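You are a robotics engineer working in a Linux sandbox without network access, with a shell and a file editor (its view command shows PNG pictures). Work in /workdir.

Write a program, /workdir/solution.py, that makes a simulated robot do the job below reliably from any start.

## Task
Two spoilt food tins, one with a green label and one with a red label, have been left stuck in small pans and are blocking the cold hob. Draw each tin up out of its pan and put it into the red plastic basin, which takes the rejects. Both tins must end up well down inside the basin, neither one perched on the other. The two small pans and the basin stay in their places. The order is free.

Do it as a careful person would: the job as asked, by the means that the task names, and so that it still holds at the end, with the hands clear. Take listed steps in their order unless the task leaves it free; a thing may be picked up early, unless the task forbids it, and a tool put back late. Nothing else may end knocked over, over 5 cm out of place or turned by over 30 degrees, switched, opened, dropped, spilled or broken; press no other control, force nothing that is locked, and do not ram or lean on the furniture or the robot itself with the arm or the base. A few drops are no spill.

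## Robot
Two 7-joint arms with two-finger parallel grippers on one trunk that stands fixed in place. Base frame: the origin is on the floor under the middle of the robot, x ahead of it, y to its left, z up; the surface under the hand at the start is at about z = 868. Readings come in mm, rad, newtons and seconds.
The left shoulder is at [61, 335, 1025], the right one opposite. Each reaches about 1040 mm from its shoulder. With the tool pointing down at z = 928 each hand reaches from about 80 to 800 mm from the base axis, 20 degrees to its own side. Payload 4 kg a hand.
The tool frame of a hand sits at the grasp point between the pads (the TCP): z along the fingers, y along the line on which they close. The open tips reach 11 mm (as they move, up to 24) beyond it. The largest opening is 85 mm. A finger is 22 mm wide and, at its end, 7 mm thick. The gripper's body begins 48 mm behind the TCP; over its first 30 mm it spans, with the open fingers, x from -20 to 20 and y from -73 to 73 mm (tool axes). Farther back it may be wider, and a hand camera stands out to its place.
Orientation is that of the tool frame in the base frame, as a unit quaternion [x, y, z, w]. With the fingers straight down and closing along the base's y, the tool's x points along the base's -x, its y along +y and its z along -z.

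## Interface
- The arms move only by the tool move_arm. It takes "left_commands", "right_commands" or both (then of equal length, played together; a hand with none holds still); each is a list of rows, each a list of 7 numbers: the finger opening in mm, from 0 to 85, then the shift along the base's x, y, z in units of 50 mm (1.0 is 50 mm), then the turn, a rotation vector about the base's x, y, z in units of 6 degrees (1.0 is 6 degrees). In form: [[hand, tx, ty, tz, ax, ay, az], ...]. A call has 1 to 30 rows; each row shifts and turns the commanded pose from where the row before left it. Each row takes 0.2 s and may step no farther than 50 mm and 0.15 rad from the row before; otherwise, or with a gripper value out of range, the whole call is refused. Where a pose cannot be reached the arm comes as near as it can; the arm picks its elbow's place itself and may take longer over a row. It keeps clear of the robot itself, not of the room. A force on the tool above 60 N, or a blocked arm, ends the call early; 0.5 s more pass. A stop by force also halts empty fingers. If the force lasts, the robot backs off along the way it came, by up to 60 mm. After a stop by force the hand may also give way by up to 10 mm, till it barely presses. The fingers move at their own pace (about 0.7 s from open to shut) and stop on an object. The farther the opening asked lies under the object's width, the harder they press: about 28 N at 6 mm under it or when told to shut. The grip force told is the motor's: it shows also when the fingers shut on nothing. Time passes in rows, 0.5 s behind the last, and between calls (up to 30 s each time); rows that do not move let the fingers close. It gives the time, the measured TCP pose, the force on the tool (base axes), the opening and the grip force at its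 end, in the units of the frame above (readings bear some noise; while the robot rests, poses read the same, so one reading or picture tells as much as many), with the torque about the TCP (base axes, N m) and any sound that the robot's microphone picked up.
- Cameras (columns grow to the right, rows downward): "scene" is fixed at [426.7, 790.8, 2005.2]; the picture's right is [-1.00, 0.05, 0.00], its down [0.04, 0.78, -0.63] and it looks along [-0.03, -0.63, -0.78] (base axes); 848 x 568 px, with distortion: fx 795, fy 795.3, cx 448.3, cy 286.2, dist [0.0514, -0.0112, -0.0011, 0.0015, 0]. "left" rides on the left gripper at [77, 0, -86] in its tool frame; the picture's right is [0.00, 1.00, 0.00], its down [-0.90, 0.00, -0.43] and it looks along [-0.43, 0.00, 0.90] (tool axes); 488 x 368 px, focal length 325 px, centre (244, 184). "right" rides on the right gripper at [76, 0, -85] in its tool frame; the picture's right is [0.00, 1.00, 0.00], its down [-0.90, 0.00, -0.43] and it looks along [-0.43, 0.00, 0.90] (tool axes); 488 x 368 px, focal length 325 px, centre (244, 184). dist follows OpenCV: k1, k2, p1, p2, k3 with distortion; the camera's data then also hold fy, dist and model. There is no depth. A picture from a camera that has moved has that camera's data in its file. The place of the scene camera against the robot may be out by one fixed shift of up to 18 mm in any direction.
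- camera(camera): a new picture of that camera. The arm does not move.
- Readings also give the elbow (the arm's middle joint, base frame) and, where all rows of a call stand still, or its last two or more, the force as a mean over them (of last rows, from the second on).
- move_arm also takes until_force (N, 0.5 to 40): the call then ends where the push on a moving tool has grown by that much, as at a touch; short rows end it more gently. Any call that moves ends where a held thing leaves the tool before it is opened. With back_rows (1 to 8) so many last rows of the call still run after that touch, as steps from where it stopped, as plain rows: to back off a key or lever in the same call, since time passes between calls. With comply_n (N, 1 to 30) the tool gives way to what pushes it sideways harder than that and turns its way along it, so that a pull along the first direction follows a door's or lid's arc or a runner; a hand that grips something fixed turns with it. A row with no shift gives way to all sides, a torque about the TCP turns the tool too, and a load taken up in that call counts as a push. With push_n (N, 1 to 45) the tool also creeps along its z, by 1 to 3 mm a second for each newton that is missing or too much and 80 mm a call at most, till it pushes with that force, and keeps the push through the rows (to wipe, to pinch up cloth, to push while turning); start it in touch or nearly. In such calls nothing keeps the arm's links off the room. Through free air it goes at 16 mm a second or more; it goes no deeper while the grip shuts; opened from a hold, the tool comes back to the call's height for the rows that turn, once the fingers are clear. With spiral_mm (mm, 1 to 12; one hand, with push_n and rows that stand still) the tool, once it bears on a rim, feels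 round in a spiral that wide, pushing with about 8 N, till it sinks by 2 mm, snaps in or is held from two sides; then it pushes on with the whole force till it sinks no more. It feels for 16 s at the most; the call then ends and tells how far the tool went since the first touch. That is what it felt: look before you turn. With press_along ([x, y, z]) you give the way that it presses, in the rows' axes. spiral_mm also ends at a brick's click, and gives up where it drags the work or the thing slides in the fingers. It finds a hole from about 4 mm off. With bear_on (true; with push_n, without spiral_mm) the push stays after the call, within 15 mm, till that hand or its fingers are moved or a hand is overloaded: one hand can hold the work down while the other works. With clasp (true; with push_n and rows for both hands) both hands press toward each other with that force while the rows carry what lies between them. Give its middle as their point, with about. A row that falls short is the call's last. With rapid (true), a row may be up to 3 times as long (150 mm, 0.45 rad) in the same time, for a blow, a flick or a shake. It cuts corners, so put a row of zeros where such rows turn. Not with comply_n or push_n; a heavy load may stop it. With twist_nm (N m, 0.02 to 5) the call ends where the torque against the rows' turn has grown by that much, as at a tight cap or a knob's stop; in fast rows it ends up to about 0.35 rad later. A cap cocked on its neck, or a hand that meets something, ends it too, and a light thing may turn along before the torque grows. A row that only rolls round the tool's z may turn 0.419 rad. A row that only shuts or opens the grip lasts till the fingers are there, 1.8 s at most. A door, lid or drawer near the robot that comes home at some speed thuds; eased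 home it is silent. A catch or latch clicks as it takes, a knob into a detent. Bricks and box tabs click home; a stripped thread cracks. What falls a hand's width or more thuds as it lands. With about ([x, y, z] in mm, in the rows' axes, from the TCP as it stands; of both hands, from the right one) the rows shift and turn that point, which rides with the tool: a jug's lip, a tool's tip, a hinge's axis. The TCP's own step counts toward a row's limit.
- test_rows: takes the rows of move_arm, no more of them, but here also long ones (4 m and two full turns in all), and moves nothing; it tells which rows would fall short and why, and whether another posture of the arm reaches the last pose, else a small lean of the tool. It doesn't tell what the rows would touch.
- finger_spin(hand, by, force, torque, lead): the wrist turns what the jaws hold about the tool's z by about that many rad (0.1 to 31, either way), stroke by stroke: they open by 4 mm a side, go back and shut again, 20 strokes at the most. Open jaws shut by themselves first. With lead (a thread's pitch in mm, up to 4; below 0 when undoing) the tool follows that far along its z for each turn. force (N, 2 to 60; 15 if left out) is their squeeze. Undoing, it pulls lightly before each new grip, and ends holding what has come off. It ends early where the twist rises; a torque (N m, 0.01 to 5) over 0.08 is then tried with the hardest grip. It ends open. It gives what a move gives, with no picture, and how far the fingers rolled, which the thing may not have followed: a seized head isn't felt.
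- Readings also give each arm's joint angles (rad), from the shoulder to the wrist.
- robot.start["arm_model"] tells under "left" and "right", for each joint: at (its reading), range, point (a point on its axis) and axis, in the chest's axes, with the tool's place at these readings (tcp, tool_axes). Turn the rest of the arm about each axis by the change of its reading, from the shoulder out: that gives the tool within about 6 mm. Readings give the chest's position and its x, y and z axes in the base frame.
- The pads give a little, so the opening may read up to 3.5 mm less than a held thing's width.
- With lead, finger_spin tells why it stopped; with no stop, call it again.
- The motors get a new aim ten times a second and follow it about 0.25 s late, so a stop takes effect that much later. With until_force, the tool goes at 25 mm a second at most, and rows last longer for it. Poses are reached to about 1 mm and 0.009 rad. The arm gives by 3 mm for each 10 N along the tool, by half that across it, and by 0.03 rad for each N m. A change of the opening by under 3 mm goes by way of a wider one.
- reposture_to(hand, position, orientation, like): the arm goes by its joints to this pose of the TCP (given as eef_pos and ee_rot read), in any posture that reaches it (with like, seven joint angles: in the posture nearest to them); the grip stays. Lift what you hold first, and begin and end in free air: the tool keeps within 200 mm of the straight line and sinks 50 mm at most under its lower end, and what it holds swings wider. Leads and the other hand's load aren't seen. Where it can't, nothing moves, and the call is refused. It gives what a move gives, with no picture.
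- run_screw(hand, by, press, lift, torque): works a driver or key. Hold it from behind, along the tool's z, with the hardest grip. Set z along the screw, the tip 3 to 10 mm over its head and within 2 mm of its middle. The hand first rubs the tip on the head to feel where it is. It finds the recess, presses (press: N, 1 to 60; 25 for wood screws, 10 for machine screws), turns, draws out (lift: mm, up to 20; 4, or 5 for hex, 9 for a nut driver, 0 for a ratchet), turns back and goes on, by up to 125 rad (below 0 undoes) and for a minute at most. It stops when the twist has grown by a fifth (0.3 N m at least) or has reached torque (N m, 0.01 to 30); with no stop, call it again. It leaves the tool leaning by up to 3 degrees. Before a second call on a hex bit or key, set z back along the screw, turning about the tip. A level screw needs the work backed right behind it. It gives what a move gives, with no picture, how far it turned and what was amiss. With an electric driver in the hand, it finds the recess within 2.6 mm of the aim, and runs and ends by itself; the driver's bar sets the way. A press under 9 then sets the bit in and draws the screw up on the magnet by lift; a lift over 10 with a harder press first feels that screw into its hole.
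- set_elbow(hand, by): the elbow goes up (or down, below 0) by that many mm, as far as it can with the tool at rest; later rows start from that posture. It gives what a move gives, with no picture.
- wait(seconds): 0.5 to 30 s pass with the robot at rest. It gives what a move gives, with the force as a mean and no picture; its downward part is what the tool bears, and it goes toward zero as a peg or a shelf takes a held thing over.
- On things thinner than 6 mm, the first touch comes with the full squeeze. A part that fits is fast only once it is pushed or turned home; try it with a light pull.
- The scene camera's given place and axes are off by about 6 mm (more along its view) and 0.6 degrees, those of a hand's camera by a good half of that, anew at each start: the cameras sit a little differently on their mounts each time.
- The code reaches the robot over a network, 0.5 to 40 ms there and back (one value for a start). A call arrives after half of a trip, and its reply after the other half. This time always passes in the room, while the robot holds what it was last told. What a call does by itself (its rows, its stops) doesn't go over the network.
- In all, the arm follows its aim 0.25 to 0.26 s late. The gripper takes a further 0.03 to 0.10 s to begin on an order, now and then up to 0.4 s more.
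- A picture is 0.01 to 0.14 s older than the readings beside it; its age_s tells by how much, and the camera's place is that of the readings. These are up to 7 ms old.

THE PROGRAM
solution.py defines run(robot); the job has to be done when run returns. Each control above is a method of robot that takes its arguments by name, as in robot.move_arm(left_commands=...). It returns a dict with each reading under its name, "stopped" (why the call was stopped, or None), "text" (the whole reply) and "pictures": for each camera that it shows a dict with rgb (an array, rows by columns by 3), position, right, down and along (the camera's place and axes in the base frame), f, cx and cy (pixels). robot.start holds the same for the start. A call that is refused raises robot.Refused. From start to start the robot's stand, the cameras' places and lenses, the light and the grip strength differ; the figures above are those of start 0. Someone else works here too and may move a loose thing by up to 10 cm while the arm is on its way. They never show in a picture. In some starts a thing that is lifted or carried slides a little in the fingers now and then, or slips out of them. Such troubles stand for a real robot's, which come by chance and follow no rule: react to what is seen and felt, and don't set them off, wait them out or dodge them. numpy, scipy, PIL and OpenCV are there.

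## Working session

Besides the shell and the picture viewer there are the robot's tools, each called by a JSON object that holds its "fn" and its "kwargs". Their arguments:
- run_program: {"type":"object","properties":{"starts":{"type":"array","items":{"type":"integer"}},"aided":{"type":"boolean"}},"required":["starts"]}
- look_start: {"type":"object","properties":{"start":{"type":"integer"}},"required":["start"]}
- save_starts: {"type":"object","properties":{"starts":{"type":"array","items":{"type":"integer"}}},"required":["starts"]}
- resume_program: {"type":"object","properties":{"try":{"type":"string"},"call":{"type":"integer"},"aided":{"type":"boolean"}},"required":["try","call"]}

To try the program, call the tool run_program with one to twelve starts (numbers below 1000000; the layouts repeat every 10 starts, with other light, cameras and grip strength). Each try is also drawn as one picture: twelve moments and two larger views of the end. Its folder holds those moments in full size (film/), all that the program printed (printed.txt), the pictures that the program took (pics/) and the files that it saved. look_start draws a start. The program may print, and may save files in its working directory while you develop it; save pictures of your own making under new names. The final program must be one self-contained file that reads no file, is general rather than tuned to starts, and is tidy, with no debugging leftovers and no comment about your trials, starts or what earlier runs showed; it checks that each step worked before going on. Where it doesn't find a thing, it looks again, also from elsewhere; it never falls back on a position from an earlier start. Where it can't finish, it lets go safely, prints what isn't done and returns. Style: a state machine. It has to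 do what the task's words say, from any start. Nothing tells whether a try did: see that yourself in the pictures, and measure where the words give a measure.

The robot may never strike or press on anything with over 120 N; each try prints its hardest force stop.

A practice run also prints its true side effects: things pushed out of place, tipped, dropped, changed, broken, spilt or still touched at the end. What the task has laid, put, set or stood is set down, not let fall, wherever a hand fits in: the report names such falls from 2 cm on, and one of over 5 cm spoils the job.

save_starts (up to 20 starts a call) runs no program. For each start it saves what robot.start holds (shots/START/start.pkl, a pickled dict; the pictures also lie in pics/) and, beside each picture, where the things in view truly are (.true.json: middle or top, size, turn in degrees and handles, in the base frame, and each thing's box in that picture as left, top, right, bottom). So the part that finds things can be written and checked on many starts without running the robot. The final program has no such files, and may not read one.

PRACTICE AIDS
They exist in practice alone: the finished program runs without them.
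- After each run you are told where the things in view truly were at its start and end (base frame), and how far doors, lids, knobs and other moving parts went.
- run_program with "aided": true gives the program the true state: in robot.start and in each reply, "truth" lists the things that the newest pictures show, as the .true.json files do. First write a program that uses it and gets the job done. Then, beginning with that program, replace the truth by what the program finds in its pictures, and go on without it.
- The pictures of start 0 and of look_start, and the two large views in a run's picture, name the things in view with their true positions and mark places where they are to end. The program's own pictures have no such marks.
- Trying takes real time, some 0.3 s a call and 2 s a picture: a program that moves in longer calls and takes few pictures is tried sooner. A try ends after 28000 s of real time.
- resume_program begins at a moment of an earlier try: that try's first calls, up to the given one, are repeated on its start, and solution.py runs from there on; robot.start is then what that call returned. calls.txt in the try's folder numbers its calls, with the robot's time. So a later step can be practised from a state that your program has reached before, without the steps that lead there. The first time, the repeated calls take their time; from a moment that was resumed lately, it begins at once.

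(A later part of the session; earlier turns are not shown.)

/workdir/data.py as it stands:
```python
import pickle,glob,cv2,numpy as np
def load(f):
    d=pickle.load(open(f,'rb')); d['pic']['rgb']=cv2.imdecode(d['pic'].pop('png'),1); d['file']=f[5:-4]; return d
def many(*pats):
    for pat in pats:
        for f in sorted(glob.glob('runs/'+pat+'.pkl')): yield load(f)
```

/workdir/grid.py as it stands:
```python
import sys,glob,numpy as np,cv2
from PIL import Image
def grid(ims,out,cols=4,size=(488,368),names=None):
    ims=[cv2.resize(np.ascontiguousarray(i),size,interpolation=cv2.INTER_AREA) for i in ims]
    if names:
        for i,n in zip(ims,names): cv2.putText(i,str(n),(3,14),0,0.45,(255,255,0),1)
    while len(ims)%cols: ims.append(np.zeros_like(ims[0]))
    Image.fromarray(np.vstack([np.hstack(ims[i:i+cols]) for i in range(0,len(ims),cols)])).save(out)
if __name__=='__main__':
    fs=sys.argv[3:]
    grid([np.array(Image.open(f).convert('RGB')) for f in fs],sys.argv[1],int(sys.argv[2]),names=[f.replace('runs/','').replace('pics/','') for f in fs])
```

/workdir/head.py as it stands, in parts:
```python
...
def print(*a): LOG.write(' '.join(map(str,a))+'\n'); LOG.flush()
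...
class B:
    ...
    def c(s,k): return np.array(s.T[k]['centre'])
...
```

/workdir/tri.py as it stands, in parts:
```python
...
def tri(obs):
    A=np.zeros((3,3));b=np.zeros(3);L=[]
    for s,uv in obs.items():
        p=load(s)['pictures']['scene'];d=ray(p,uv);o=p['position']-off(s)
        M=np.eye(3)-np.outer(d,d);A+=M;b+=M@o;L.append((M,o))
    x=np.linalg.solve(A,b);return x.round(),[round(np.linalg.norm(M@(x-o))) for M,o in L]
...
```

View /workdir/v/a.png

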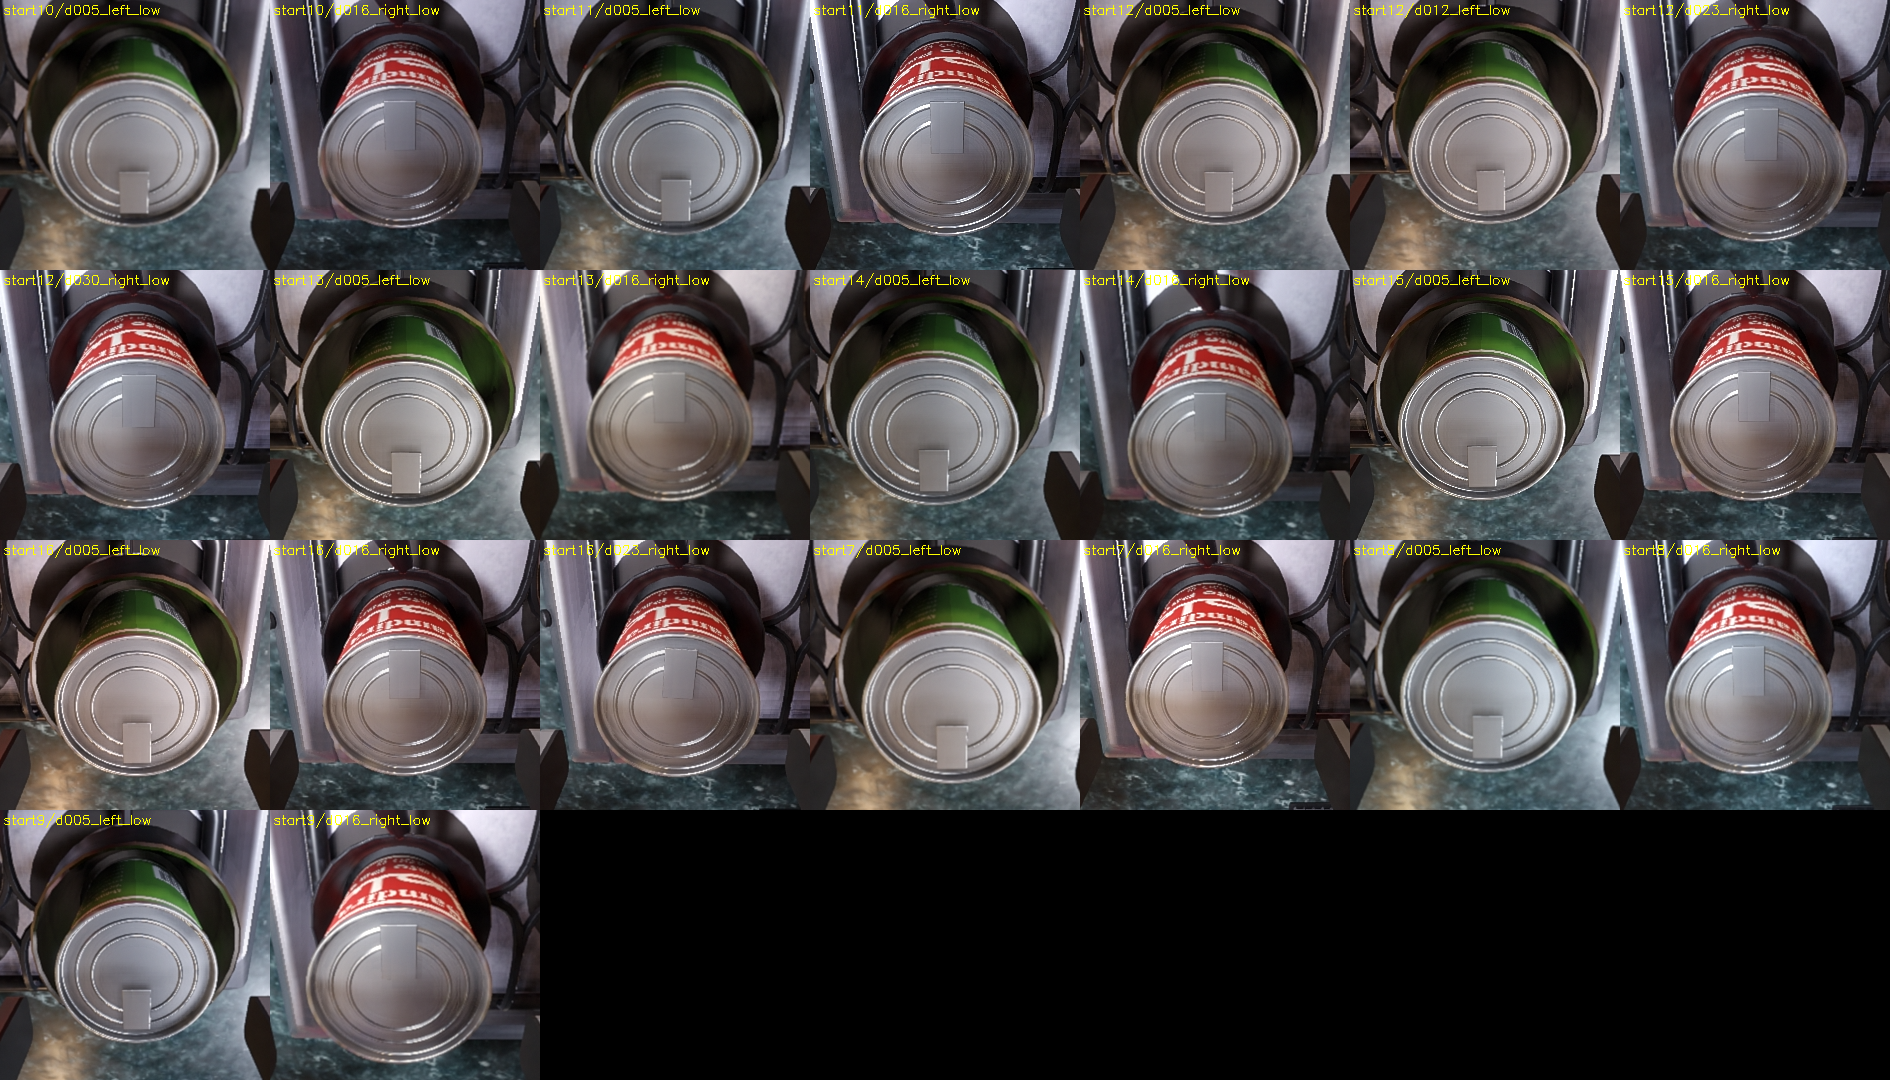

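View /workdir/v/b.png

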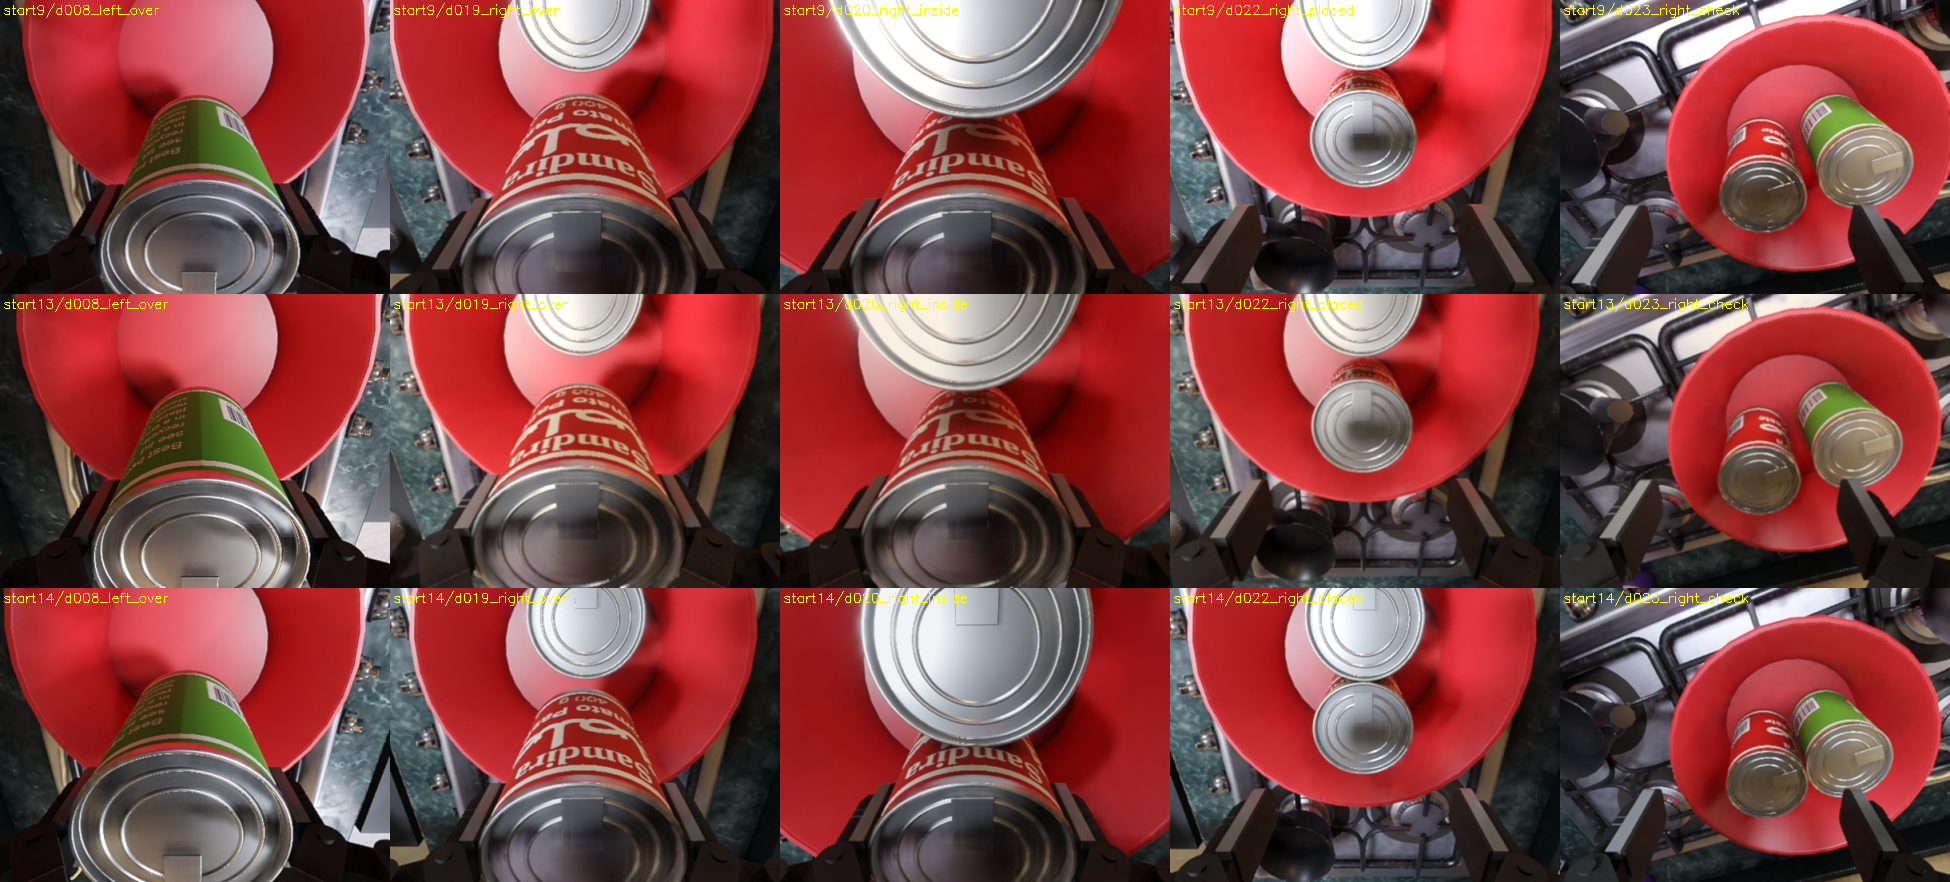

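```bash
cd /workdir; cat > vis0.py <<'E'
import numpy as np, cv2, itertools
class View:
    def __init__(s,p,shift=0.0):
        s.origin=np.asarray(p['position'],float)+shift
        s.axes=np.array([p['right'],p['down'],p['along']],float)
        s.focal=np.array([p['f'],p.get('fy',p['f'])]); s.middle=np.array([p['cx'],p['cy']])
        s.dist=np.asarray(p.get('dist',np.zeros(5)),float)
        s.rgb=np.asarray(p['rgb'],np.float32)
        sm=cv2.GaussianBlur(np.log(s.rgb+30),(0,0),0.8)
        gx,gy=cv2.Sobel(sm,-1,1,0,scale=1/8),cv2.Sobel(sm,-1,0,1,scale=1/8)
        xx,yy,xy=(gx*gx).mean(2),(gy*gy).mean(2),(gx*gy).mean(2)
        s.t=np.dstack([xx-yy,2*xy])/(xx+yy+0.02**2)[...,None]
        s.c={}
    def edges(s,b):
        if b not in s.c: s.c[b]=cv2.GaussianBlur(s.t,(0,0),b)
        return s.c[b]
    def project(s,P):
        q=(P-s.origin)@s.axes.T
        n=q[...,:2]/np.maximum(q[...,2:],1)
        return n*s.focal+s.middle
    def sample(s,f,uv):
        sh=uv.shape[:-1]; m=uv.reshape(-1,sh[-1],2).astype(np.float32)
        return cv2.remap(f,m,None,cv2.INTER_LINEAR).reshape(sh+f.shape[2:])
A=np.linspace(0,2*np.pi,72,endpoint=False); U=np.c_[np.cos(A),np.sin(A),0*A]
def rings(v,C,R,b):
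    P=C[:,None,None]+np.array([r*U-[0,0,d] for r,d in R])
    uv=v.project(P); t=np.roll(uv,1,-2)-np.roll(uv,-1,-2)
    n=(t**2).sum(-1); f=v.sample(v.edges(b),uv)
    return ((f[...,0]*(t[...,1]**2-t[...,0]**2)-f[...,1]*2*t[...,0]*t[...,1])/n).mean(-1)
E
python3 - <<'E'
from data import *
from vis0 import *
import matplotlib; matplotlib.use('Agg'); import matplotlib.pyplot as plt
E
python3 - <<'E'
from data import *
from vis0 import *
from PIL import Image
out=[]
rr=np.arange(14,42,0.25)
for tag in ('low','grip','yaw'):
  prof=[]
  for d in many(f'004*/*_{tag}'):
    v=View(d['pic']); c=np.array(d['T'][d['cam']]['centre'])+[0,0,54]
    g=np.array(list(itertools.product(np.arange(-9,9.1,1),np.arange(-9,9.1,1),[0])))
    R=[(r,3) for r in np.arange(17,29,0.5)]
    sc=rings(v,c+g,R,1.0).var(1); c=c+g[sc.argmax()]
    sc=rings(v,c+g/9,R,1.0).var(1); c=c+g[sc.argmax()]/9
    prof.append(rings(v,c[None],[(r,3) for r in rr],0.7)[0])
  out.append(np.array(prof)); out.append(np.ones((1,len(rr))))
im=np.clip(np.vstack(out)*255,0,255).astype(np.uint8)
im=cv2.cvtColor(cv2.resize(im,None,fx=8,fy=5,interpolation=0),cv2.COLOR_GRAY2RGB)
for r in range(16,42,2): cv2.putText(im,str(r),(int((r-14)*32)-5,12),0,0.4,(255,255,0))
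Image.fromarray(im).save('v/a.png')
E
```

```text
Traceback (most recent call last):
  File "<stdin>", line 3, in <module>
ModuleNotFoundError: No module named 'matplotlib'
```

View /workdir/v/a.png

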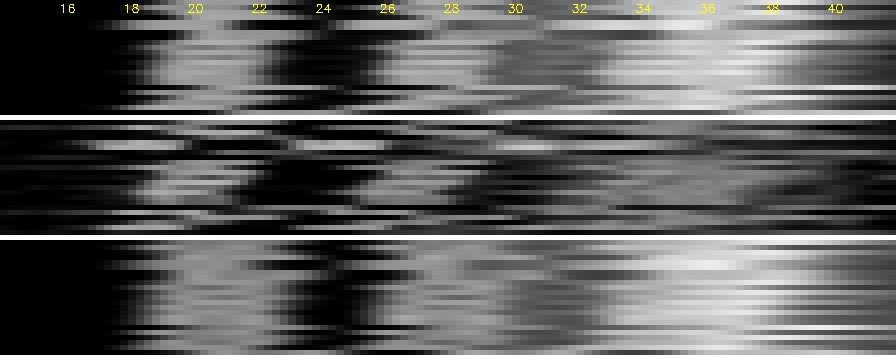

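```bash
cd /workdir; cat > part_vision.py <<'E'
"""Draw the green and the red tin out of their pans and stand them side by side in the basin.

Lengths are in mm, forces in N, angles in degrees; places are in the robot's base frame.
"""
from dataclasses import dataclass

import cv2
import numpy as np
from scipy.spatial.transform import Rotation

UP = np.array([0.0, 0.0, 1.0])

TIN_RADIUS = 37.0
TIN_HEIGHT = 108.0
TIN_WEIGHT = 4.5
# Circles of a lid as (radius, depth under the seam, weight): ridges count for, flats against.
LID_RINGS = np.array([(16.0, 3.0, -0.5), (20.3, 3.0, 1.0), (23.9, 3.0, -1.0), (27.4, 3.0, 1.0),
                      (31.0, 3.0, -0.5), (36.0, 1.0, 0.7)])
LABEL_STRIPES = (12.0, 96.0)

BASIN_RADIUS = 124.0
BASIN_DEPTH = 87.0
BASIN_FLOOR_RADIUS = 83.0

WORKTOP = 868.0
HOB_RISE = 70.0


def unit(vector):
    return vector / np.maximum(np.linalg.norm(vector, axis=-1, keepdims=True), 1e-9)


def flat(vector):
    return vector * np.array([1.0, 1.0, 0.0])


def length(vector):
    return float(np.linalg.norm(vector))


def circle(count):
    angles = np.linspace(0, 2 * np.pi, count + 1)
    return np.column_stack([np.cos(angles), np.sin(angles), 0 * angles])


def climb(score, guess, spread, rounds=14, count=200):
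    """Maximise a vectorised score near a guess by the cross-entropy method."""
    random = np.random.default_rng(0)
    mean, steps = np.asarray(guess, float), np.diag(np.asarray(spread, float))
    for _ in range(rounds):
        tries = mean + random.standard_normal((count, len(steps))) @ steps
        best = tries[np.argsort(-score(tries))[:count // 10]]
        steps, mean = (best - mean) / np.sqrt(len(best)), best.mean(0)
    return mean, float(score(mean[None])[0])


# ---------------------------------------------------------------- seeing

class View:
    """A hand camera's picture, with its colour maps and its map of edge directions."""

    def __init__(self, picture, correction=0.0):
        self.origin = np.asarray(picture["position"], float) + correction
        lens = np.array([[picture["f"], 0, picture["cx"]],
                         [0, picture.get("fy", picture["f"]), picture["cy"]], [0, 0, 1]])
        self.matrix = lens @ np.array([picture["right"], picture["down"], picture["along"]])
        self.rgb = cv2.GaussianBlur(np.asarray(picture["rgb"], np.float32), (0, 0), 0.8)
        red, green, blue = self.rgb.transpose(2, 0, 1)
        redness = (red - np.maximum(green, blue) - np.abs(green - blue) / 2) / (red + 25)
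        greenness = np.minimum(2 * (green - red), green - blue) / (green + 25)
        self.colour = {"red": np.clip((redness - 0.12) / 0.2, 0, 1),
                       "green": np.clip((greenness - 0.12) / 0.15, 0, 1)}
        self.frame = np.ones_like(red)
        self.edges = edge_directions(self.rgb)

    def project(self, points):
        image = (points - self.origin) @ self.matrix.T
        return image[..., :2] / np.maximum(image[..., 2:], 1.0)

    def at_pixels(self, field, pixels):
        rows = pixels.reshape(len(pixels), -1, 2).astype(np.float32)
        values = cv2.remap(field, rows, None, cv2.INTER_LINEAR)
        return values.reshape(pixels.shape[:-1] + field.shape[2:])

    def at(self, field, points):
        return self.at_pixels(field, self.project(points))

    def soft_edges(self, blur, place):
        """The edge map, blurred by so many mm as seen at that place."""
        pixels = blur * self.matrix[:2].__abs__().max() / length(place - self.origin)
        return cv2.GaussianBlur(self.edges, (0, 0), pixels)

    def follows(self, edges, curves):
        """For each curve, how well edges run along it, from -1 (across) to 1."""
        pixels = self.project(curves)
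        run = unit(np.diff(pixels, axis=-2))
        found = self.at_pixels(edges, (pixels[..., 1:, :] + pixels[..., :-1, :]) / 2)
        return (found[..., 0] * (run[..., 1] ** 2 - run[..., 0] ** 2)
                - found[..., 1] * 2 * run[..., 0] * run[..., 1]).mean(-1)

    def level_grid(self, height, pitch, span):
        """Points of a level plane round the camera."""
        steps = np.arange(-span, span, pitch)
        x, y = np.meshgrid(self.origin[0] + steps, self.origin[1] + steps)
        return np.dstack([x, y, np.full_like(x, height)])


def edge_directions(rgb):
    """Each pixel's gradient direction as a doubled-angle vector, fading out where it is weak."""
    light = np.log(rgb + 30)
    dx, dy = cv2.Sobel(light, -1, 1, 0, scale=1 / 8), cv2.Sobel(light, -1, 0, 1, scale=1 / 8)
    xx, yy, xy = (dx * dx).mean(2), (dy * dy).mean(2), (dx * dy).mean(2)
    return np.dstack([xx - yy, 2 * xy]) / (xx + yy + 0.015 ** 2)[..., None]


def tin_points(view, tops, axes, radius, drop, angle):
    """Points of many tins in cylinder coordinates; angle 0 faces the camera."""
    sight = view.origin - tops
    front = unit(sight - axes * (sight * axes).sum(1, keepdims=True))
    top, axis, front, side = (v[:, None, None] for v in (tops, axes, front, np.cross(axes, front)))
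    radius, drop, angle = (np.asarray(v, float)[..., None] for v in (radius, drop, angle))
    return top - drop * axis + radius * (np.cos(angle) * front + np.sin(angle) * side)


def visible_half_angle(view, tops, axes):
    away = np.linalg.norm(np.cross(view.origin - tops, axes), axis=1)
    return np.arccos(TIN_RADIUS / np.maximum(away, TIN_RADIUS + 0.1))[:, None, None]


def lid_score(view, edges, tops, axes):
    rings = tin_points(view, tops, axes, LID_RINGS[:, :1], LID_RINGS[:, 1:2],
                       np.linspace(0, 2 * np.pi, 61))
    return view.follows(edges, rings) @ LID_RINGS[:, 2]


def body_score(view, edges, tops, axes):
    half = visible_half_angle(view, tops, axes)
    flanks = tin_points(view, tops, axes, TIN_RADIUS, np.linspace(0, TIN_HEIGHT, 25),
                        half * np.array([[-1.0], [1.0]]))
    hoops = tin_points(view, tops, axes, TIN_RADIUS, np.array([*LABEL_STRIPES, TIN_HEIGHT])[:, None],
                       half * np.linspace(-1, 1, 25))
    return view.follows(edges, flanks).mean(1) + view.follows(edges, hoops).mean(1)


def label_share(view, colour, tops, axes):
    label = tin_points(view, tops, axes, TIN_RADIUS, np.linspace(18, 90, 8)[:, None],
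                       visible_half_angle(view, tops, axes) * np.linspace(-0.8, 0.8, 9))
    return view.at(view.colour[colour], label).mean((1, 2))


def fit_lid(view, guess):
    """The middle of a level lid near a guess, and how well it matches."""
    for blur, spread in ((1.8, (2, 2, 5)), (1.0, (0.7, 0.7, 1.5))):
        edges = view.soft_edges(blur, guess)
        guess, score = climb(lambda tops: lid_score(view, edges, tops, UP + 0 * tops),
                             guess, spread, rounds=7, count=120)
    return guess, score


def find_lids(view):
    """The level lids in a view, as (middle, score), best first."""
    pitch = 1.25
    x, y = np.meshgrid(*[np.arange(-32, 33) * pitch] * 2)
    radius = np.hypot(x, y) + 1e-6
    profile = sum(weight * np.exp(-0.5 * ((radius - ring) / 1.6) ** 2) / ring
                  for ring, _, weight in LID_RINGS)
    kernels = profile * (x * x - y * y) / radius ** 2, profile * 2 * x * y / radius ** 2
    peaks = []
    for height in WORKTOP + TIN_HEIGHT + np.arange(0, HOB_RISE, 9):
        grid = view.level_grid(height, pitch, 1.5 * (view.origin[2] - height))
        edges = edge_directions(view.at(view.rgb, grid))
        match = sum(cv2.filter2D(edges[..., k], -1, kernels[k]) for k in (0, 1))
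        is_peak = (match == cv2.dilate(match, np.ones((41, 41)))) & (match > 4)
        peaks += zip(match[is_peak], grid[is_peak])
    lids = []
    for m, place in sorted(peaks, key=lambda peak: -peak[0]):
        if len(lids) < 4 and all(length(flat(place - l[0])) > TIN_RADIUS for l in lids):
            lids.append(fit_lid(view, place)+(m,))
    return sorted(lids, key=lambda lid: -lid[1])


def rim_score(view, middles, band):
    """How much of the basin's rim has red just inside it and none just outside."""
    ring = circle(96)
    inner, outer = (middles[:, None] + (BASIN_RADIUS + side * band) * ring for side in (-1, 1))
    step = view.at(view.colour["red"], inner) - view.at(view.colour["red"], outer)
    return (step * view.at(view.frame, inner) * view.at(view.frame, outer)).mean(1)


def find_basin(view, height=None):
    """The middle of the basin's rim, or None. A known rim height is kept."""
    heights = [height] if height else WORKTOP + BASIN_DEPTH + np.arange(0, HOB_RISE, 15)
    tries = np.vstack([view.level_grid(z, 10, 350).reshape(-1, 3) for z in heights])
    middle = tries[rim_score(view, tries, 9).argmax()]
    for band in (6, 2):
        middle, score = climb(lambda m: (rim_score(view, m, band) + rim_score(view, m, band / 2) + rim_score(view, m, band / 4)) / 3,
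                              middle, (band, band, 0 if height else 1.5 * band), rounds=8)
    return middle, score
E
cat > t1.py <<'E'
from data import *
from part_vision import *
import time,sys
np.set_printoptions(precision=1,suppress=True,linewidth=200)
res={}
for tag in ('survey','look','yaw','low','placed','check'):
  E=[];S=[];F=[];t=time.time();n=0;M=[]
  for d in many(f'00[34]*/*_{tag}'):
    v=View(d['pic']); T={h:np.array(d['T'][h]['centre'])+[0,0,54] for h in ('left','right')}
    L=find_lids(v); n+=1; ok=False
    for p,s,m in L:
        k=[h for h in T if length(T[h]-p)<20]
        if not k: F.append(s); continue
        if k[0]==d['cam']:
            ok=True;E.append(p-T[k[0]]);S.append(s);M.append(m)
            R=Rotation.from_quat(d['read'][d['cam']+'_ee_rot'])
            res.setdefault((d['file'].split('/')[0],d['cam']),{})[tag]=R.inv().apply(p-T[k[0]])
    if not ok: print('miss',d['file'],L)
  print(tag,n,'t',round((time.time()-t)/n,2),'mean',np.mean(E,0),'sd',np.std(E,0),'scores',np.round(np.sort(S)[:4],2).tolist(),round(np.median(S),2),'m',round(min(M),1),'false',np.round(np.sort(F)[-4:],2).tolist())
for a in ('survey','look','low','placed','check'):
    D=[r[a]-r['yaw'] for r in res.values() if a in r and 'yaw' in r]; print(a,'- yaw',np.mean(D,0),np.std(D,0),np.abs(D).max(0))
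D=[r['yaw'] for r in res.values()];print(np.mean(D,0),np.std(D,0),np.abs(D).max(0))
E
python3 t1.py
```

```text
miss 004_start10/d002_right_survey [(array([ 432.9, -184.7, 1002. ]), 0.6017192627910343, np.float32(9.083356)), (array([ 370.3, -190.2, 1059.3]), 0.5493898047615271, np.float32(7.14293)), (array([ 568.2, -122.8, 1001.6]), 0.5035915067251714, np.float32(7.464695)), (array([ 346.3,  -90.7, 1036.5]), 0.428234188984304, np.float32(6.853382))]
miss 004_start15/d002_right_survey [(array([ 442.3, -237.4, 1004. ]), 0.6224819817876709, np.float32(10.138701)), (array([ 460.8, -186.7, 1012. ]), 0.5091334008062905, np.float32(7.2283654)), (array([ 347.7, -276.5,  996.7]), 0.5028940241358407, np.float32(7.313562)), (array([ 399.3, -229.6, 1044. ]), 0.47508835111462155, np.float32(7.7814484))]
survey 20 t 1.13 mean [-1.6 -1.6 -1.7] sd [7.7 2.9 8.5] scores [0.58, 0.58, 0.61, 0.62] 0.69 m 8.5 false [0.62, 0.66, 0.75, 0.76]
look 36 t 0.95 mean [-2.5 -0.2  3.8] sd [2.8 2.3 4.3] scores [0.96, 0.97, 0.99, 1.05] 1.17 m 11.1 false [0.62, 0.64, 0.65, 0.65]
yaw 36 t 0.83 mean [-0.3 -0.6  3.2] sd [2.4 3.5 4.3] scores [1.11, 1.11, 1.12, 1.12] 1.27 m 12.3 false [0.64, 0.64, 0.64, 0.67]
low 36 t 0.69 mean [-1.3 -0.7  1.9] sd [2.6 2.9 4.3] scores [0.99, 0.99, 1.08, 1.09] 1.28 m 10.8 false [0.52, 0.53, 0.54, 0.62]
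miss 004_start10/d022_right_placed [(array([ 519. ,  116.2, 1022.7]), 0.8850018000245788, np.float32(8.375359)), (array([524.3,  19.3, 998.9]), 0.7948872947021822, np.float32(11.406695)), (array([ 571.8,  -57.6, 1015.3]), 0.5634741667145414, np.float32(7.8533697)), (array([579.3, -85.4, 988.9]), 0.4683323280990484, np.float32(6.561892))]
miss 004_start7/d022_right_placed [(array([ 567.7,   61.5, 1020.6]), 0.9956287846523239, np.float32(9.519828)), (array([572.2, -28.6, 997.3]), 0.8622187567078673, np.float32(12.501614)), (array([ 628.3, -134.5,  987.5]), 0.6115666035435461, np.float32(7.915192)), (array([ 508. , -137.9,  987. ]), 0.5194025866380739, np.float32(6.7703743))]
placed 28 t 0.78 mean [-1.3 -1.2  3. ] sd [2.9 3.  4.5] scores [0.82, 0.96, 1.03, 1.05] 1.19 m 10.7 false [0.62, 0.78, 0.79, 0.86]
miss 004_start7/d012_left_check [(array([ 558.1,   62.9, 1042.9]), 0.9274779713635308, np.float32(12.685079)), (array([602.6,  67.4, 974.4]), 0.5905691410413911, np.float32(9.144299)), (array([466. , 164.6, 987.8]), 0.5737156356011762, np.float32(8.026901)), (array([ 448.4,  128.1, 1022.3]), 0.400529039910162, np.float32(7.0363455))]
miss 004_start9/d023_right_check [(array([ 514.1,  110.3, 1040.5]), 1.1029585520471312, np.float32(12.294904)), (array([ 509.9,   27.1, 1046.8]), 0.7871430796844745, np.float32(11.041306)), (array([ 544.4,  120.6, 1003. ]), 0.6424827276194329, np.float32(9.365051)), (array([ 540.8,   26.1, 1003.2]), 0.524716348741014, np.float32(9.143167))]
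check 20 t 0.82 mean [-8.  -0.2  9.8] sd [2.4 2.9 3.6] scores [0.72, 0.79, 0.81, 0.81] 0.94 m 10.7 false [0.66, 0.66, 0.79, 0.93]
survey - yaw [-0.9 -0.8  6.2] [7.3 1.7 8.6] [16.4  4.7 21.7]
look - yaw [ 0.2  0.2 -0.7] [0.7 0.4 0.9] [2.  1.2 3.2]
low - yaw [0.1 0.1 1.3] [0.6 0.4 0.9] [1.4 0.9 2.8]
placed - yaw [0.1 0.2 0.7] [1.6 1.  4.7] [ 7.4  4.5 23.3]
check - yaw [ 6.3  0.4 -7.4] [1.1 0.8 1.6] [ 7.8  2.1 10.2]
[ 2.3 -0.5 -3.3] [3.  2.3 4.3] [ 8.7  5.3 14.8]
```

```bash
cd /workdir; cat > t2.py <<'E'
from data import *
from part_vision import *
from grid import grid
import pickle
# camera error per (run,hand) from the low view
err={}
for d in many('00[34]*/*_low'):
    v=View(d['pic']); T=np.array(d['T'][d['cam']]['centre'])+[0,0,54]
    p=find_lids(v)[0][0]; R=Rotation.from_quat(d['read'][d['cam']+'_ee_rot'])
    err[d['file'].split('/')[0],d['cam']]=R.inv().apply(T-p)
pickle.dump(err,open('err.pkl','wb'))
ims=[];names=[]
for tag in ('survey','look','yaw','placed','check','over'):
  for d in list(many(f'004*/*_{tag}'))[-12:]:
    R=Rotation.from_quat(d['read'][d['cam']+'_ee_rot'])
    v=View(d['pic'],R.apply(err[d['file'].split('/')[0],d['cam']])); T=np.array(d['T'][d['cam']]['centre'])+[0,0,54]
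    s=np.arange(-50,50,0.66);x,y=np.meshgrid(s,s)
    im=v.at(d['pic']['rgb'],T+np.dstack([x,y,0*x])); ims.append(im); names.append(d['file'][9:11]+tag)
grid(ims,'v/a.png',12,(152,152),names)
E
python3 t2.py
```

```text
(no output)
```

View /workdir/v/a.png

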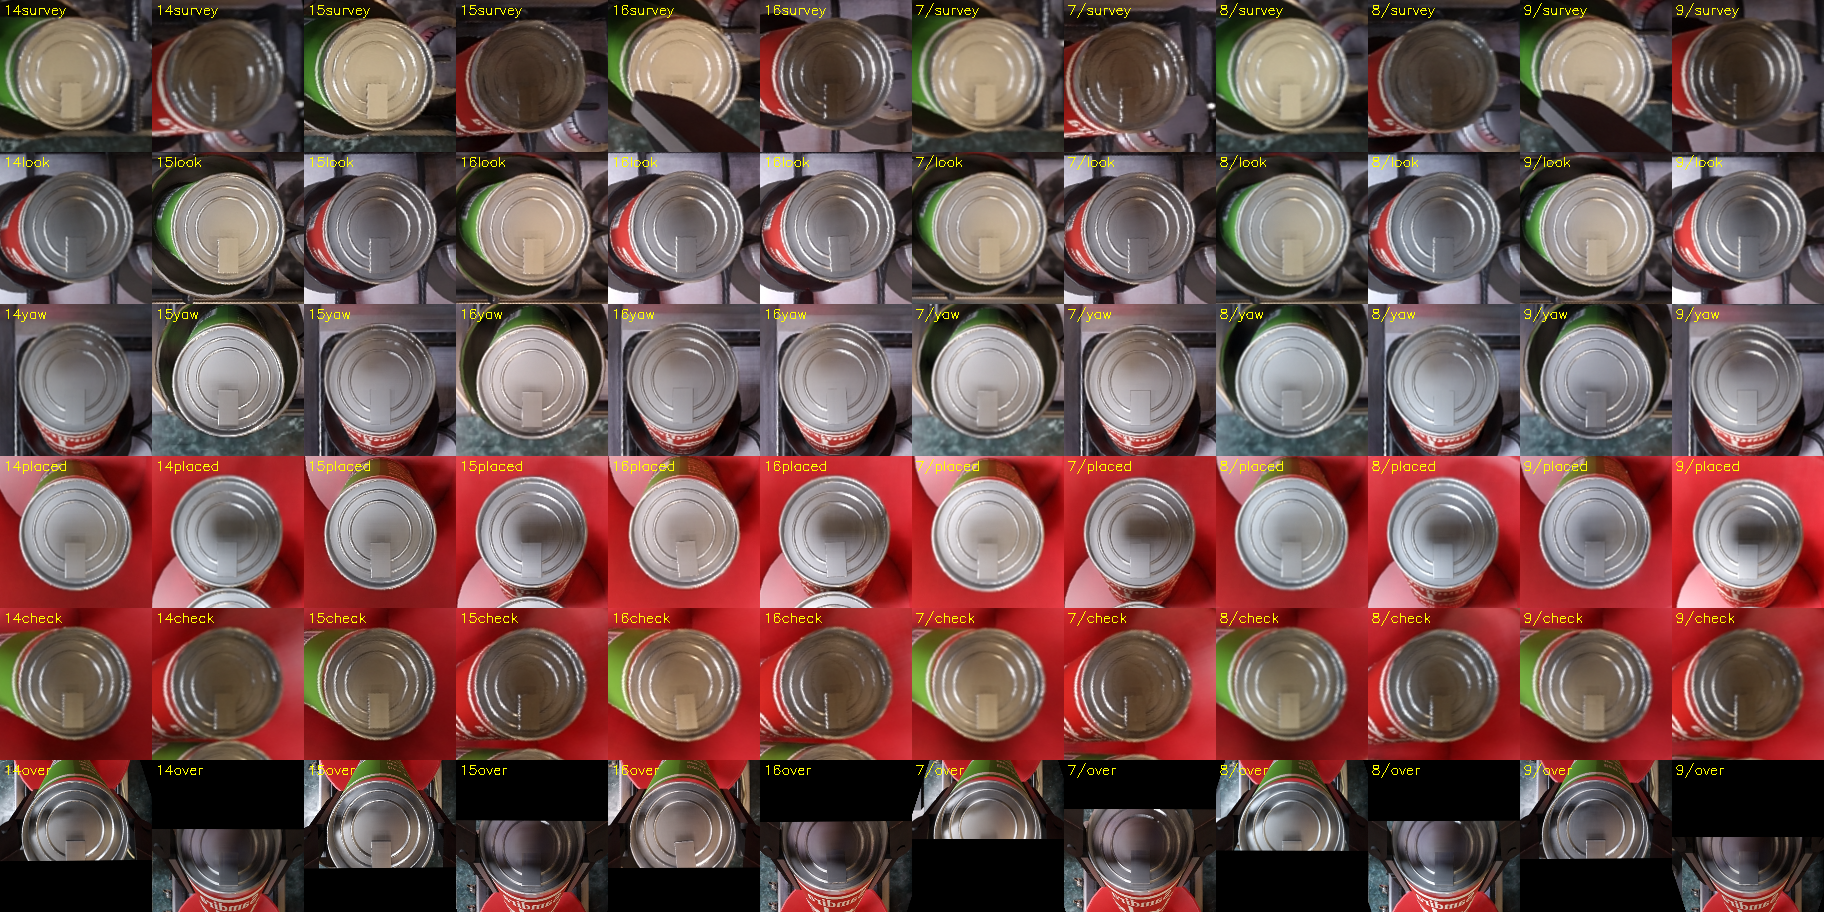

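```bash
cd /workdir; cat > t3.py <<'E'
from data import *
import part_vision as pv
from part_vision import *
import sys
np.set_printoptions(precision=1,suppress=True,linewidth=200)
cv2.setNumThreads(1)
DS={tag:list(many(f'00[34]*/*_{tag}')) for tag in ('look','yaw','low','placed','check','over')}
def mk(eps,norm,pw,hess):
    def f(rgb):
        light=np.log(rgb+30)
        dx,dy=cv2.Sobel(light,-1,1,0,scale=1/8),cv2.Sobel(light,-1,0,1,scale=1/8)
        if hess:
            a,b,c=cv2.Sobel(light,-1,2,0,scale=hess/4),cv2.Sobel(light,-1,1,1,scale=hess/4),cv2.Sobel(light,-1,0,2,scale=hess/4)
            dx,dy=np.dstack([dx,a,b]),np.dstack([dy,b,c])
        xx,yy,xy=(dx*dx).sum(2)/3,(dy*dy).sum(2)/3,(dx*dy).sum(2)/3
        e=xx+yy
        loc=cv2.GaussianBlur(e,(0,0),norm) if norm else e
        return np.dstack([xx-yy,2*xy])/((e+eps**2)**(1-pw)*(loc+eps**2)**pw)[...,None]
    return f
def ev(name):
    res={};S={}
    for tag,ds in DS.items():
        for d in ds:
            v=View(d['pic']);T=np.array(d['T'][d['cam']]['centre'])+[0,0,54]
            e=v.soft_edges(1.5,T)
            g,_=climb(lambda t:lid_score(v,e,t,UP+0*t),T,(4,4,8),rounds=5,count=300)
            p,s=fit_lid(v,g);R=Rotation.from_quat(d['read'][d['cam']+'_ee_rot'])
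            res.setdefault((d['file'].split('/')[0],d['cam']),{})[tag]=R.inv().apply(p-T);S.setdefault(tag,[]).append(s)
    print(name,'low mean',np.mean([r['low'] for r in res.values()],0),'score %.2f %.2f'%(min(S['low']),np.median(S['low'])))
    for a in DS:
        if a=='low':continue
        D=[r[a]-r['low'] for r in res.values() if a in r]; print('   ',a,np.mean(D,0),np.std(D,0),np.abs(D).max(0),'%.2f'%min(S[a]))
if __name__=='__main__':
  for par in eval(sys.argv[1]):
    pv.edge_directions=mk(*par); ev(par)
E
python3 t3.py "[(0.01,3,0.5,0),(0.01,3,0.5,1.2),(0.01,4,0.8,1.2)]" > o1.txt & python3 t3.py "[(0.015,3,0.5,3),(0.006,3,0.7,1.5),(0.015,2,0.7,3)]" >o2.txt; wait; cat o1.txt o2.txt
```

```text
Traceback (most recent call last):
  File "/workdir/t3.py", line 35, in <module>
    pv.edge_directions=mk(*par); ev(par)
                                 ~~^^^^^
  File "/workdir/t3.py", line 24, in ev
    v=View(d['pic']);T=np.array(d['T'][d['cam']]['centre'])+[0,0,54]
                                ~~~~~~^^^^^^^^^^
KeyError: 'scene'
Traceback (most recent call last):
  File "/workdir/t3.py", line 35, in <module>
    pv.edge_directions=mk(*par); ev(par)
                                 ~~^^^^^
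  File "/workdir/t3.py", line 24, in ev
    v=View(d['pic']);T=np.array(d['T'][d['cam']]['centre'])+[0,0,54]
                                ~~~~~~^^^^^^^^^^
KeyError: 'scene'
```

```bash
cd /workdir; sed -i "s/\*_{tag}/*t_{tag}/" t3.py; export OMP_NUM_THREADS=1 OPENBLAS_NUM_THREADS=1; python3 t3.py "[(0.01,3,0.5,0),(0.01,3,0.5,1.2),(0.01,4,0.8,1.2)]" > o1.txt & python3 t3.py "[(0.015,3,0.5,3),(0.006,3,0.7,1.5),(0.015,2,0.7,3)]" >o2.txt; wait; cat o1.txt o2.txt
```

```text
(0.01, 3, 0.5, 0) low mean [ 2.6 -0.3 -2.4] score 1.20 1.54
    look [ 0.4  0.1 -3.1] [0.7 0.5 1. ] [2.2 1.1 5.6] 1.27
    yaw [-0.  -0.1 -1.5] [0.6 0.5 1.1] [1.4 1.  3.3] 1.37
    placed [ 0.6 -0.2 -2.2] [0.5 0.4 0.8] [1.6 1.  3.8] 1.32
    check [ 5.9  0.2 -8. ] [1.  0.9 1.4] [ 7.8  1.8 11. ] 0.96
    over [-0.5  0.1  2.5] [0.6 0.5 0.6] [1.7 1.4 3.6] 0.77
(0.01, 3, 0.5, 1.2) low mean [ 2.5 -0.3 -2.4] score 1.38 1.75
    look [ 0.1 -0.1 -2.1] [0.6 0.5 0.5] [1.3 0.9 3.3] 1.57
    yaw [-0.  -0.  -1.3] [0.5 0.4 0.8] [1.1 1.  2.7] 1.65
    placed [ 0.3 -0.2 -1.4] [0.5 0.3 0.8] [1.2 0.9 2.8] 1.61
    check [ 4.7 -0.  -5.5] [1.2 0.8 1.8] [ 7.7  1.5 10.4] 1.12
    over [-0.5  0.1  2.5] [0.7 0.5 0.7] [1.7 1.3 3.8] 0.73
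(0.01, 4, 0.8, 1.2) low mean [ 2.6 -0.3 -2.6] score 1.78 2.29
    look [ 0.1 -0.1 -2.3] [0.6 0.5 0.6] [1.2 1.1 3.8] 2.05
    yaw [-0.1 -0.  -1.2] [0.5 0.5 0.8] [1.  1.2 2.5] 2.11
    placed [ 0.2 -0.2 -1.4] [0.5 0.3 0.8] [1.1 0.8 3. ] 2.17
    check [ 4.6 -0.1 -5.3] [1.1 0.8 1.5] [7.3 1.5 9.7] 1.46
    over [-0.3  0.1  2.4] [0.8 0.5 0.7] [2.  1.3 3.7] 0.89
(0.015, 3, 0.5, 3) low mean [ 2.5 -0.3 -2.4] score 1.27 1.64
    look [-0.  -0.1 -1.8] [0.6 0.5 0.4] [1.3 1.  3. ] 1.56
    yaw [-0.1 -0.  -1.2] [0.5 0.4 0.7] [0.9 1.  2.5] 1.61
    placed [ 0.2 -0.2 -1.1] [0.5 0.3 0.8] [1.1 0.8 2.6] 1.63
    check [ 4.1 -0.1 -4.3] [1.1 0.8 1.6] [7.3 1.5 9.7] 1.12
    over [-0.4  0.1  2.4] [0.8 0.6 0.8] [2.3 1.4 4.3] 0.64
(0.006, 3, 0.7, 1.5) low mean [ 2.6 -0.3 -2.5] score 1.50 1.91
    look [ 0.1 -0.1 -2.1] [0.6 0.5 0.5] [1.3 1.  3.4] 1.77
    yaw [-0.  -0.  -1.3] [0.5 0.5 0.8] [1.  1.1 2.6] 1.83
    placed [ 0.3 -0.2 -1.4] [0.5 0.3 0.8] [1.1 0.8 2.7] 1.83
    check [ 4.4 -0.1 -5. ] [1.1 0.8 1.6] [ 7.4  1.5 10. ] 1.27
    over [-0.4  0.1  2.5] [0.7 0.5 0.7] [1.9 1.3 4. ] 0.72
(0.015, 2, 0.7, 3) low mean [ 2.5 -0.4 -2.4] score 1.16 1.55
    look [ 0.  -0.1 -1.9] [0.6 0.5 0.4] [1.4 0.9 3. ] 1.50
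    yaw [-0.  -0.  -1.2] [0.4 0.4 0.7] [0.9 1.  2.5] 1.54
    placed [ 0.2 -0.2 -1.2] [0.5 0.3 0.8] [1.1 0.8 2.6] 1.55
    check [ 4.  -0.1 -4.2] [1.1 0.7 1.6] [7.4 1.4 9.8] 1.09
    over [-0.5  0.1  2.5] [0.8 0.6 0.9] [2.4 1.4 5.4] 0.60
```

```bash
cd /workdir; python3 - <<'E'
s=open('part_vision.py').read()
a=s.index('def edge_directions'); b=s.index('def tin_points')
s=s[:a]+'''def edge_directions(rgb):
    """The normal of the step or ridge at each pixel, as a doubled-angle vector."""
    light = np.log(rgb + 30)
    slope_x, slope_y = (cv2.Sobel(light, -1, *order, scale=0.125) for order in ((1, 0), (0, 1)))
    bend_xx, bend_xy, bend_yy = (cv2.Sobel(light, -1, *order, scale=0.6)
                                 for order in ((2, 0), (1, 1), (0, 2)))
    dx, dy = np.dstack([slope_x, bend_xx, bend_xy]), np.dstack([slope_y, bend_xy, bend_yy])
    xx, yy, xy = (dx * dx).sum(2), (dy * dy).sum(2), (dx * dy).sum(2)
    energy = xx + yy + 6e-4
    contrast = np.sqrt(energy * cv2.GaussianBlur(energy, (0, 0), 3))
    return np.dstack([xx - yy, 2 * xy]) / contrast[..., None]


'''+s[b:]
a=s.index('LID_RINGS = '); b=s.index('LABEL_STRIPES')
s=s[:a]+'''LID_RINGS = np.array([(16.5, 3.0, -0.5), (20.8, 3.0, 1.0), (24.5, 3.0, -1.0), (28.1, 3.0, 1.0),
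                      (31.7, 3.0, -0.5), (36.6, 1.0, 0.7)])
'''+s[b:]
open('part_vision.py','w').write(s)
E
cat > t4.py <<'E'
from data import *
from part_vision import *
import pickle,time
cv2.setNumThreads(1)
np.set_printoptions(precision=1,suppress=True,linewidth=200)
err={}
for d in many('00[34]*/*_low'):
    v=View(d['pic']); T=np.array(d['T'][d['cam']]['centre'])+[0,0,54]
    p=find_lids(v)[0][0]; R=Rotation.from_quat(d['read'][d['cam']+'_ee_rot'])
    err[d['file'].split('/')[0],d['cam']]=R.inv().apply(T-p)
pickle.dump(err,open('err.pkl','wb'))
def cv(d):
    R=Rotation.from_quat(d['read'][d['cam']+'_ee_rot'])
    return View(d['pic'],R.apply(err[d['file'].split('/')[0],d['cam']])),R
for tag in ('survey','look','check','over','placed'):
  for h in (None,1003):
    E=[];S=[];t=time.time()
    for d in many(f'004*/*t_{tag}'):
        v,R=cv(d);T=np.array(d['T']['plastic basin']['centre'])+[0,0,45]
        m,s=find_basin(v,h);E.append(R.inv().apply(m-T));S.append(s)
    print(tag,h,np.mean(E,0),np.std(E,0),np.abs(E).max(0),'%.2f %.2f t %.2f'%(min(S),np.median(S),(time.time()-t)/len(S)))
# hoops
P=[]
hs=np.arange(0,118,1.0)
for d in many('00[34]*/*t_lifted'):
    if d['read'][d['cam']+'_grip_width']<60: continue
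    v,R=cv(d);T=np.array(d['T'][d['cam']]['centre'])+[0,0,54]
    half=visible_half_angle(v,T[None],UP[None])
    P.append(v.follows(cv2.GaussianBlur(v.edges,(0,0),1),tin_points(v,T[None],UP[None],37,hs[:,None],half*np.linspace(-.9,.9,40)))[0])
print({int(h):int(100*p) for h,p in zip(hs,np.mean(P,0)) if h<22 or h>88})
E
export OMP_NUM_THREADS=1 OPENBLAS_NUM_THREADS=1; (python3 -c "
import t3; t3.ev('x')"; python3 t1.py) > o1.txt & python3 t4.py >o2.txt; wait; cut -c1-220 o1.txt; cat o2.txt
```

```text
x low mean [ 0.7 -0.3  0.6] score 1.32 1.69
    look [-0.  -0.1 -0.4] [0.6 0.5 0.4] [1.3 1.  1.6] 1.59
    yaw [-0.  -0.  -0.2] [0.4 0.5 0.7] [0.9 1.  1.6] 1.65
    placed [ 0.2 -0.2  0. ] [0.4 0.3 0.8] [1.1 0.8 3. ] 1.65
    check [ 2.9 -0.1 -3.1] [1.2 0.6 1.9] [6.3 1.3 8.9] 1.13
    over [-0.6  0.1  1.2] [0.8 0.6 0.8] [2.3 1.4 2.8] 0.67
survey 20 t 1.32 mean [-2.1 -1.  -0.3] sd [3.5 2.3 5.4] scores [0.69, 0.72, 0.82, 0.85] 1.17 m 9.6 false [0.72, 0.76, 0.77, 0.81]
look 36 t 1.2 mean [-0.8 -0.4 -0.3] sd [2.8 2.3 4.5] scores [1.59, 1.59, 1.65, 1.7] 1.85 m 18.9 false [0.72, 0.72, 0.73, 0.78]
yaw 36 t 1.12 mean [-0.1 -0.5 -0.6] sd [2.5 2.8 4.4] scores [1.65, 1.67, 1.68, 1.7] 1.89 m 18.2 false [0.81, 0.81, 0.82, 0.92]
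low 36 t 0.9 mean [-0.7 -0.8 -0.8] sd [2.5 2.4 4.4] scores [1.32, 1.35, 1.36, 1.37] 1.69 m 17.1 false [0.71, 0.71, 0.73, 0.73]
placed 28 t 1.24 mean [-0.8 -0.8 -0.8] sd [2.6 2.4 4.4] scores [1.65, 1.7, 1.72, 1.73] 1.88 m 20.1 false [0.77, 0.79, 0.79, 0.91]
check 20 t 1.26 mean [-3.6 -0.2  2.3] sd [2.4 2.2 4.9] scores [1.13, 1.18, 1.19, 1.27] 1.46 m 15.0 false [0.64, 0.7, 0.87, 0.91]
survey - yaw [ 1.5 -0.7 -0.5] [2.  0.5 2.3] [5.6 1.4 5.5]
look - yaw [ 0.  -0.1 -0.3] [0.6 0.5 0.6] [1.2 1.1 1.4]
low - yaw [0.  0.  0.2] [0.4 0.5 0.7] [0.8 1.  1.6]
placed - yaw [ 0.2 -0.1  0.2] [0.5 0.4 0.8] [1.5 1.2 2.1]
check - yaw [ 2.9  0.  -3.1] [1.3 0.7 2.3] [6.6 1.6 9.5]
[ 0.7 -0.4  0.4] [3.  2.4 4.4] [ 7.3  5.3 10.7]
survey None [38.6  3.  13.5] [33.1 39.7 24.9] [110.5  93.7  63.7] 0.06 0.09 t 1.08
survey 1003 [59.4 -9.5 -0. ] [51.1 22.9  0.2] [166.8  59.9   0.5] 0.05 0.08 t 0.37
look None [  7.7 -26.8  32.8] [25.9 19.5 50.1] [ 60.7  68.8 151.4] 0.05 0.08 t 1.01
look 1003 [ 26.3 -30.4   0. ] [15.8 19.9  0.2] [50.2 51.1  0.3] 0.04 0.06 t 0.43
check None [ 3.7 -0.3 -8.6] [0.8 2.1 0.5] [5.6 3.1 9.7] 0.58 0.65 t 0.88
check 1003 [ 2.2  1.6 -0. ] [2.3 4.  0. ] [5.7 6.1 0.1] 0.23 0.25 t 0.39
over None [-1.6 -1.9 -2.1] [ 3.3  8.6 12.6] [15.2 39.1 52.7] 0.15 0.28 t 0.95
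over 1003 [-7.6 -0.3  0. ] [1.4 0.8 0. ] [9.7 2.3 0. ] 0.13 0.15 t 0.33
placed None [-1.4  0.1 -4.6] [1.  1.3 1.2] [3.4 2.3 6.7] 0.35 0.39 t 0.89
placed 1003 [-5.9  0.3 -0. ] [0.9 1.5 0. ] [7.8 2.9 0. ] 0.21 0.27 t 0.38
{0: 71, 1: 64, 2: 61, 3: 68, 4: 78, 5: 86, 6: 93, 7: 95, 8: 89, 9: 84, 10: 82, 11: 72, 12: 52, 13: 35, 14: 28, 15: 26, 16: 25, 17: 22, 18: 18, 19: 16, 20: 16, 21: 17, 89: 72, 90: 79, 91: 86, 92: 91, 93: 95, 94: 99, 95: 101, 96: 101, 97: 100, 98: 98, 99: 95, 100: 92, 101: 89, 102: 87, 103: 84, 104: 82, 105: 80, 106: 79, 107: 77, 108: 76, 109: 74, 110: 72, 111: 69, 112: 66, 113: 61, 114: 57, 115: 51, 116: 46, 117: 41}
```

```bash
cd /workdir; cat > t5.py <<'E'
from data import *
from part_vision import *
from grid import grid
import pickle
ims=[]
ds=list(many('004_start9/*t_check','004_start13/*t_over','004_start7/*t_over','004_start1[05]/*t_survey'))
pics=[d['pic'] for d in ds]+[pickle.load(open(f'shots/{s}/start.pkl','rb'))['pictures']['scene'] for s in (0,13)]
for p in pics:
    v=View(p); ims+= [p['rgb'],(np.dstack([v.colour['red'],v.colour['green'],0*v.frame])*255).astype(np.uint8)]
grid(ims,'v/a.png',6,(305,230))
E
python3 t5.py
```

```text
(no output)
```

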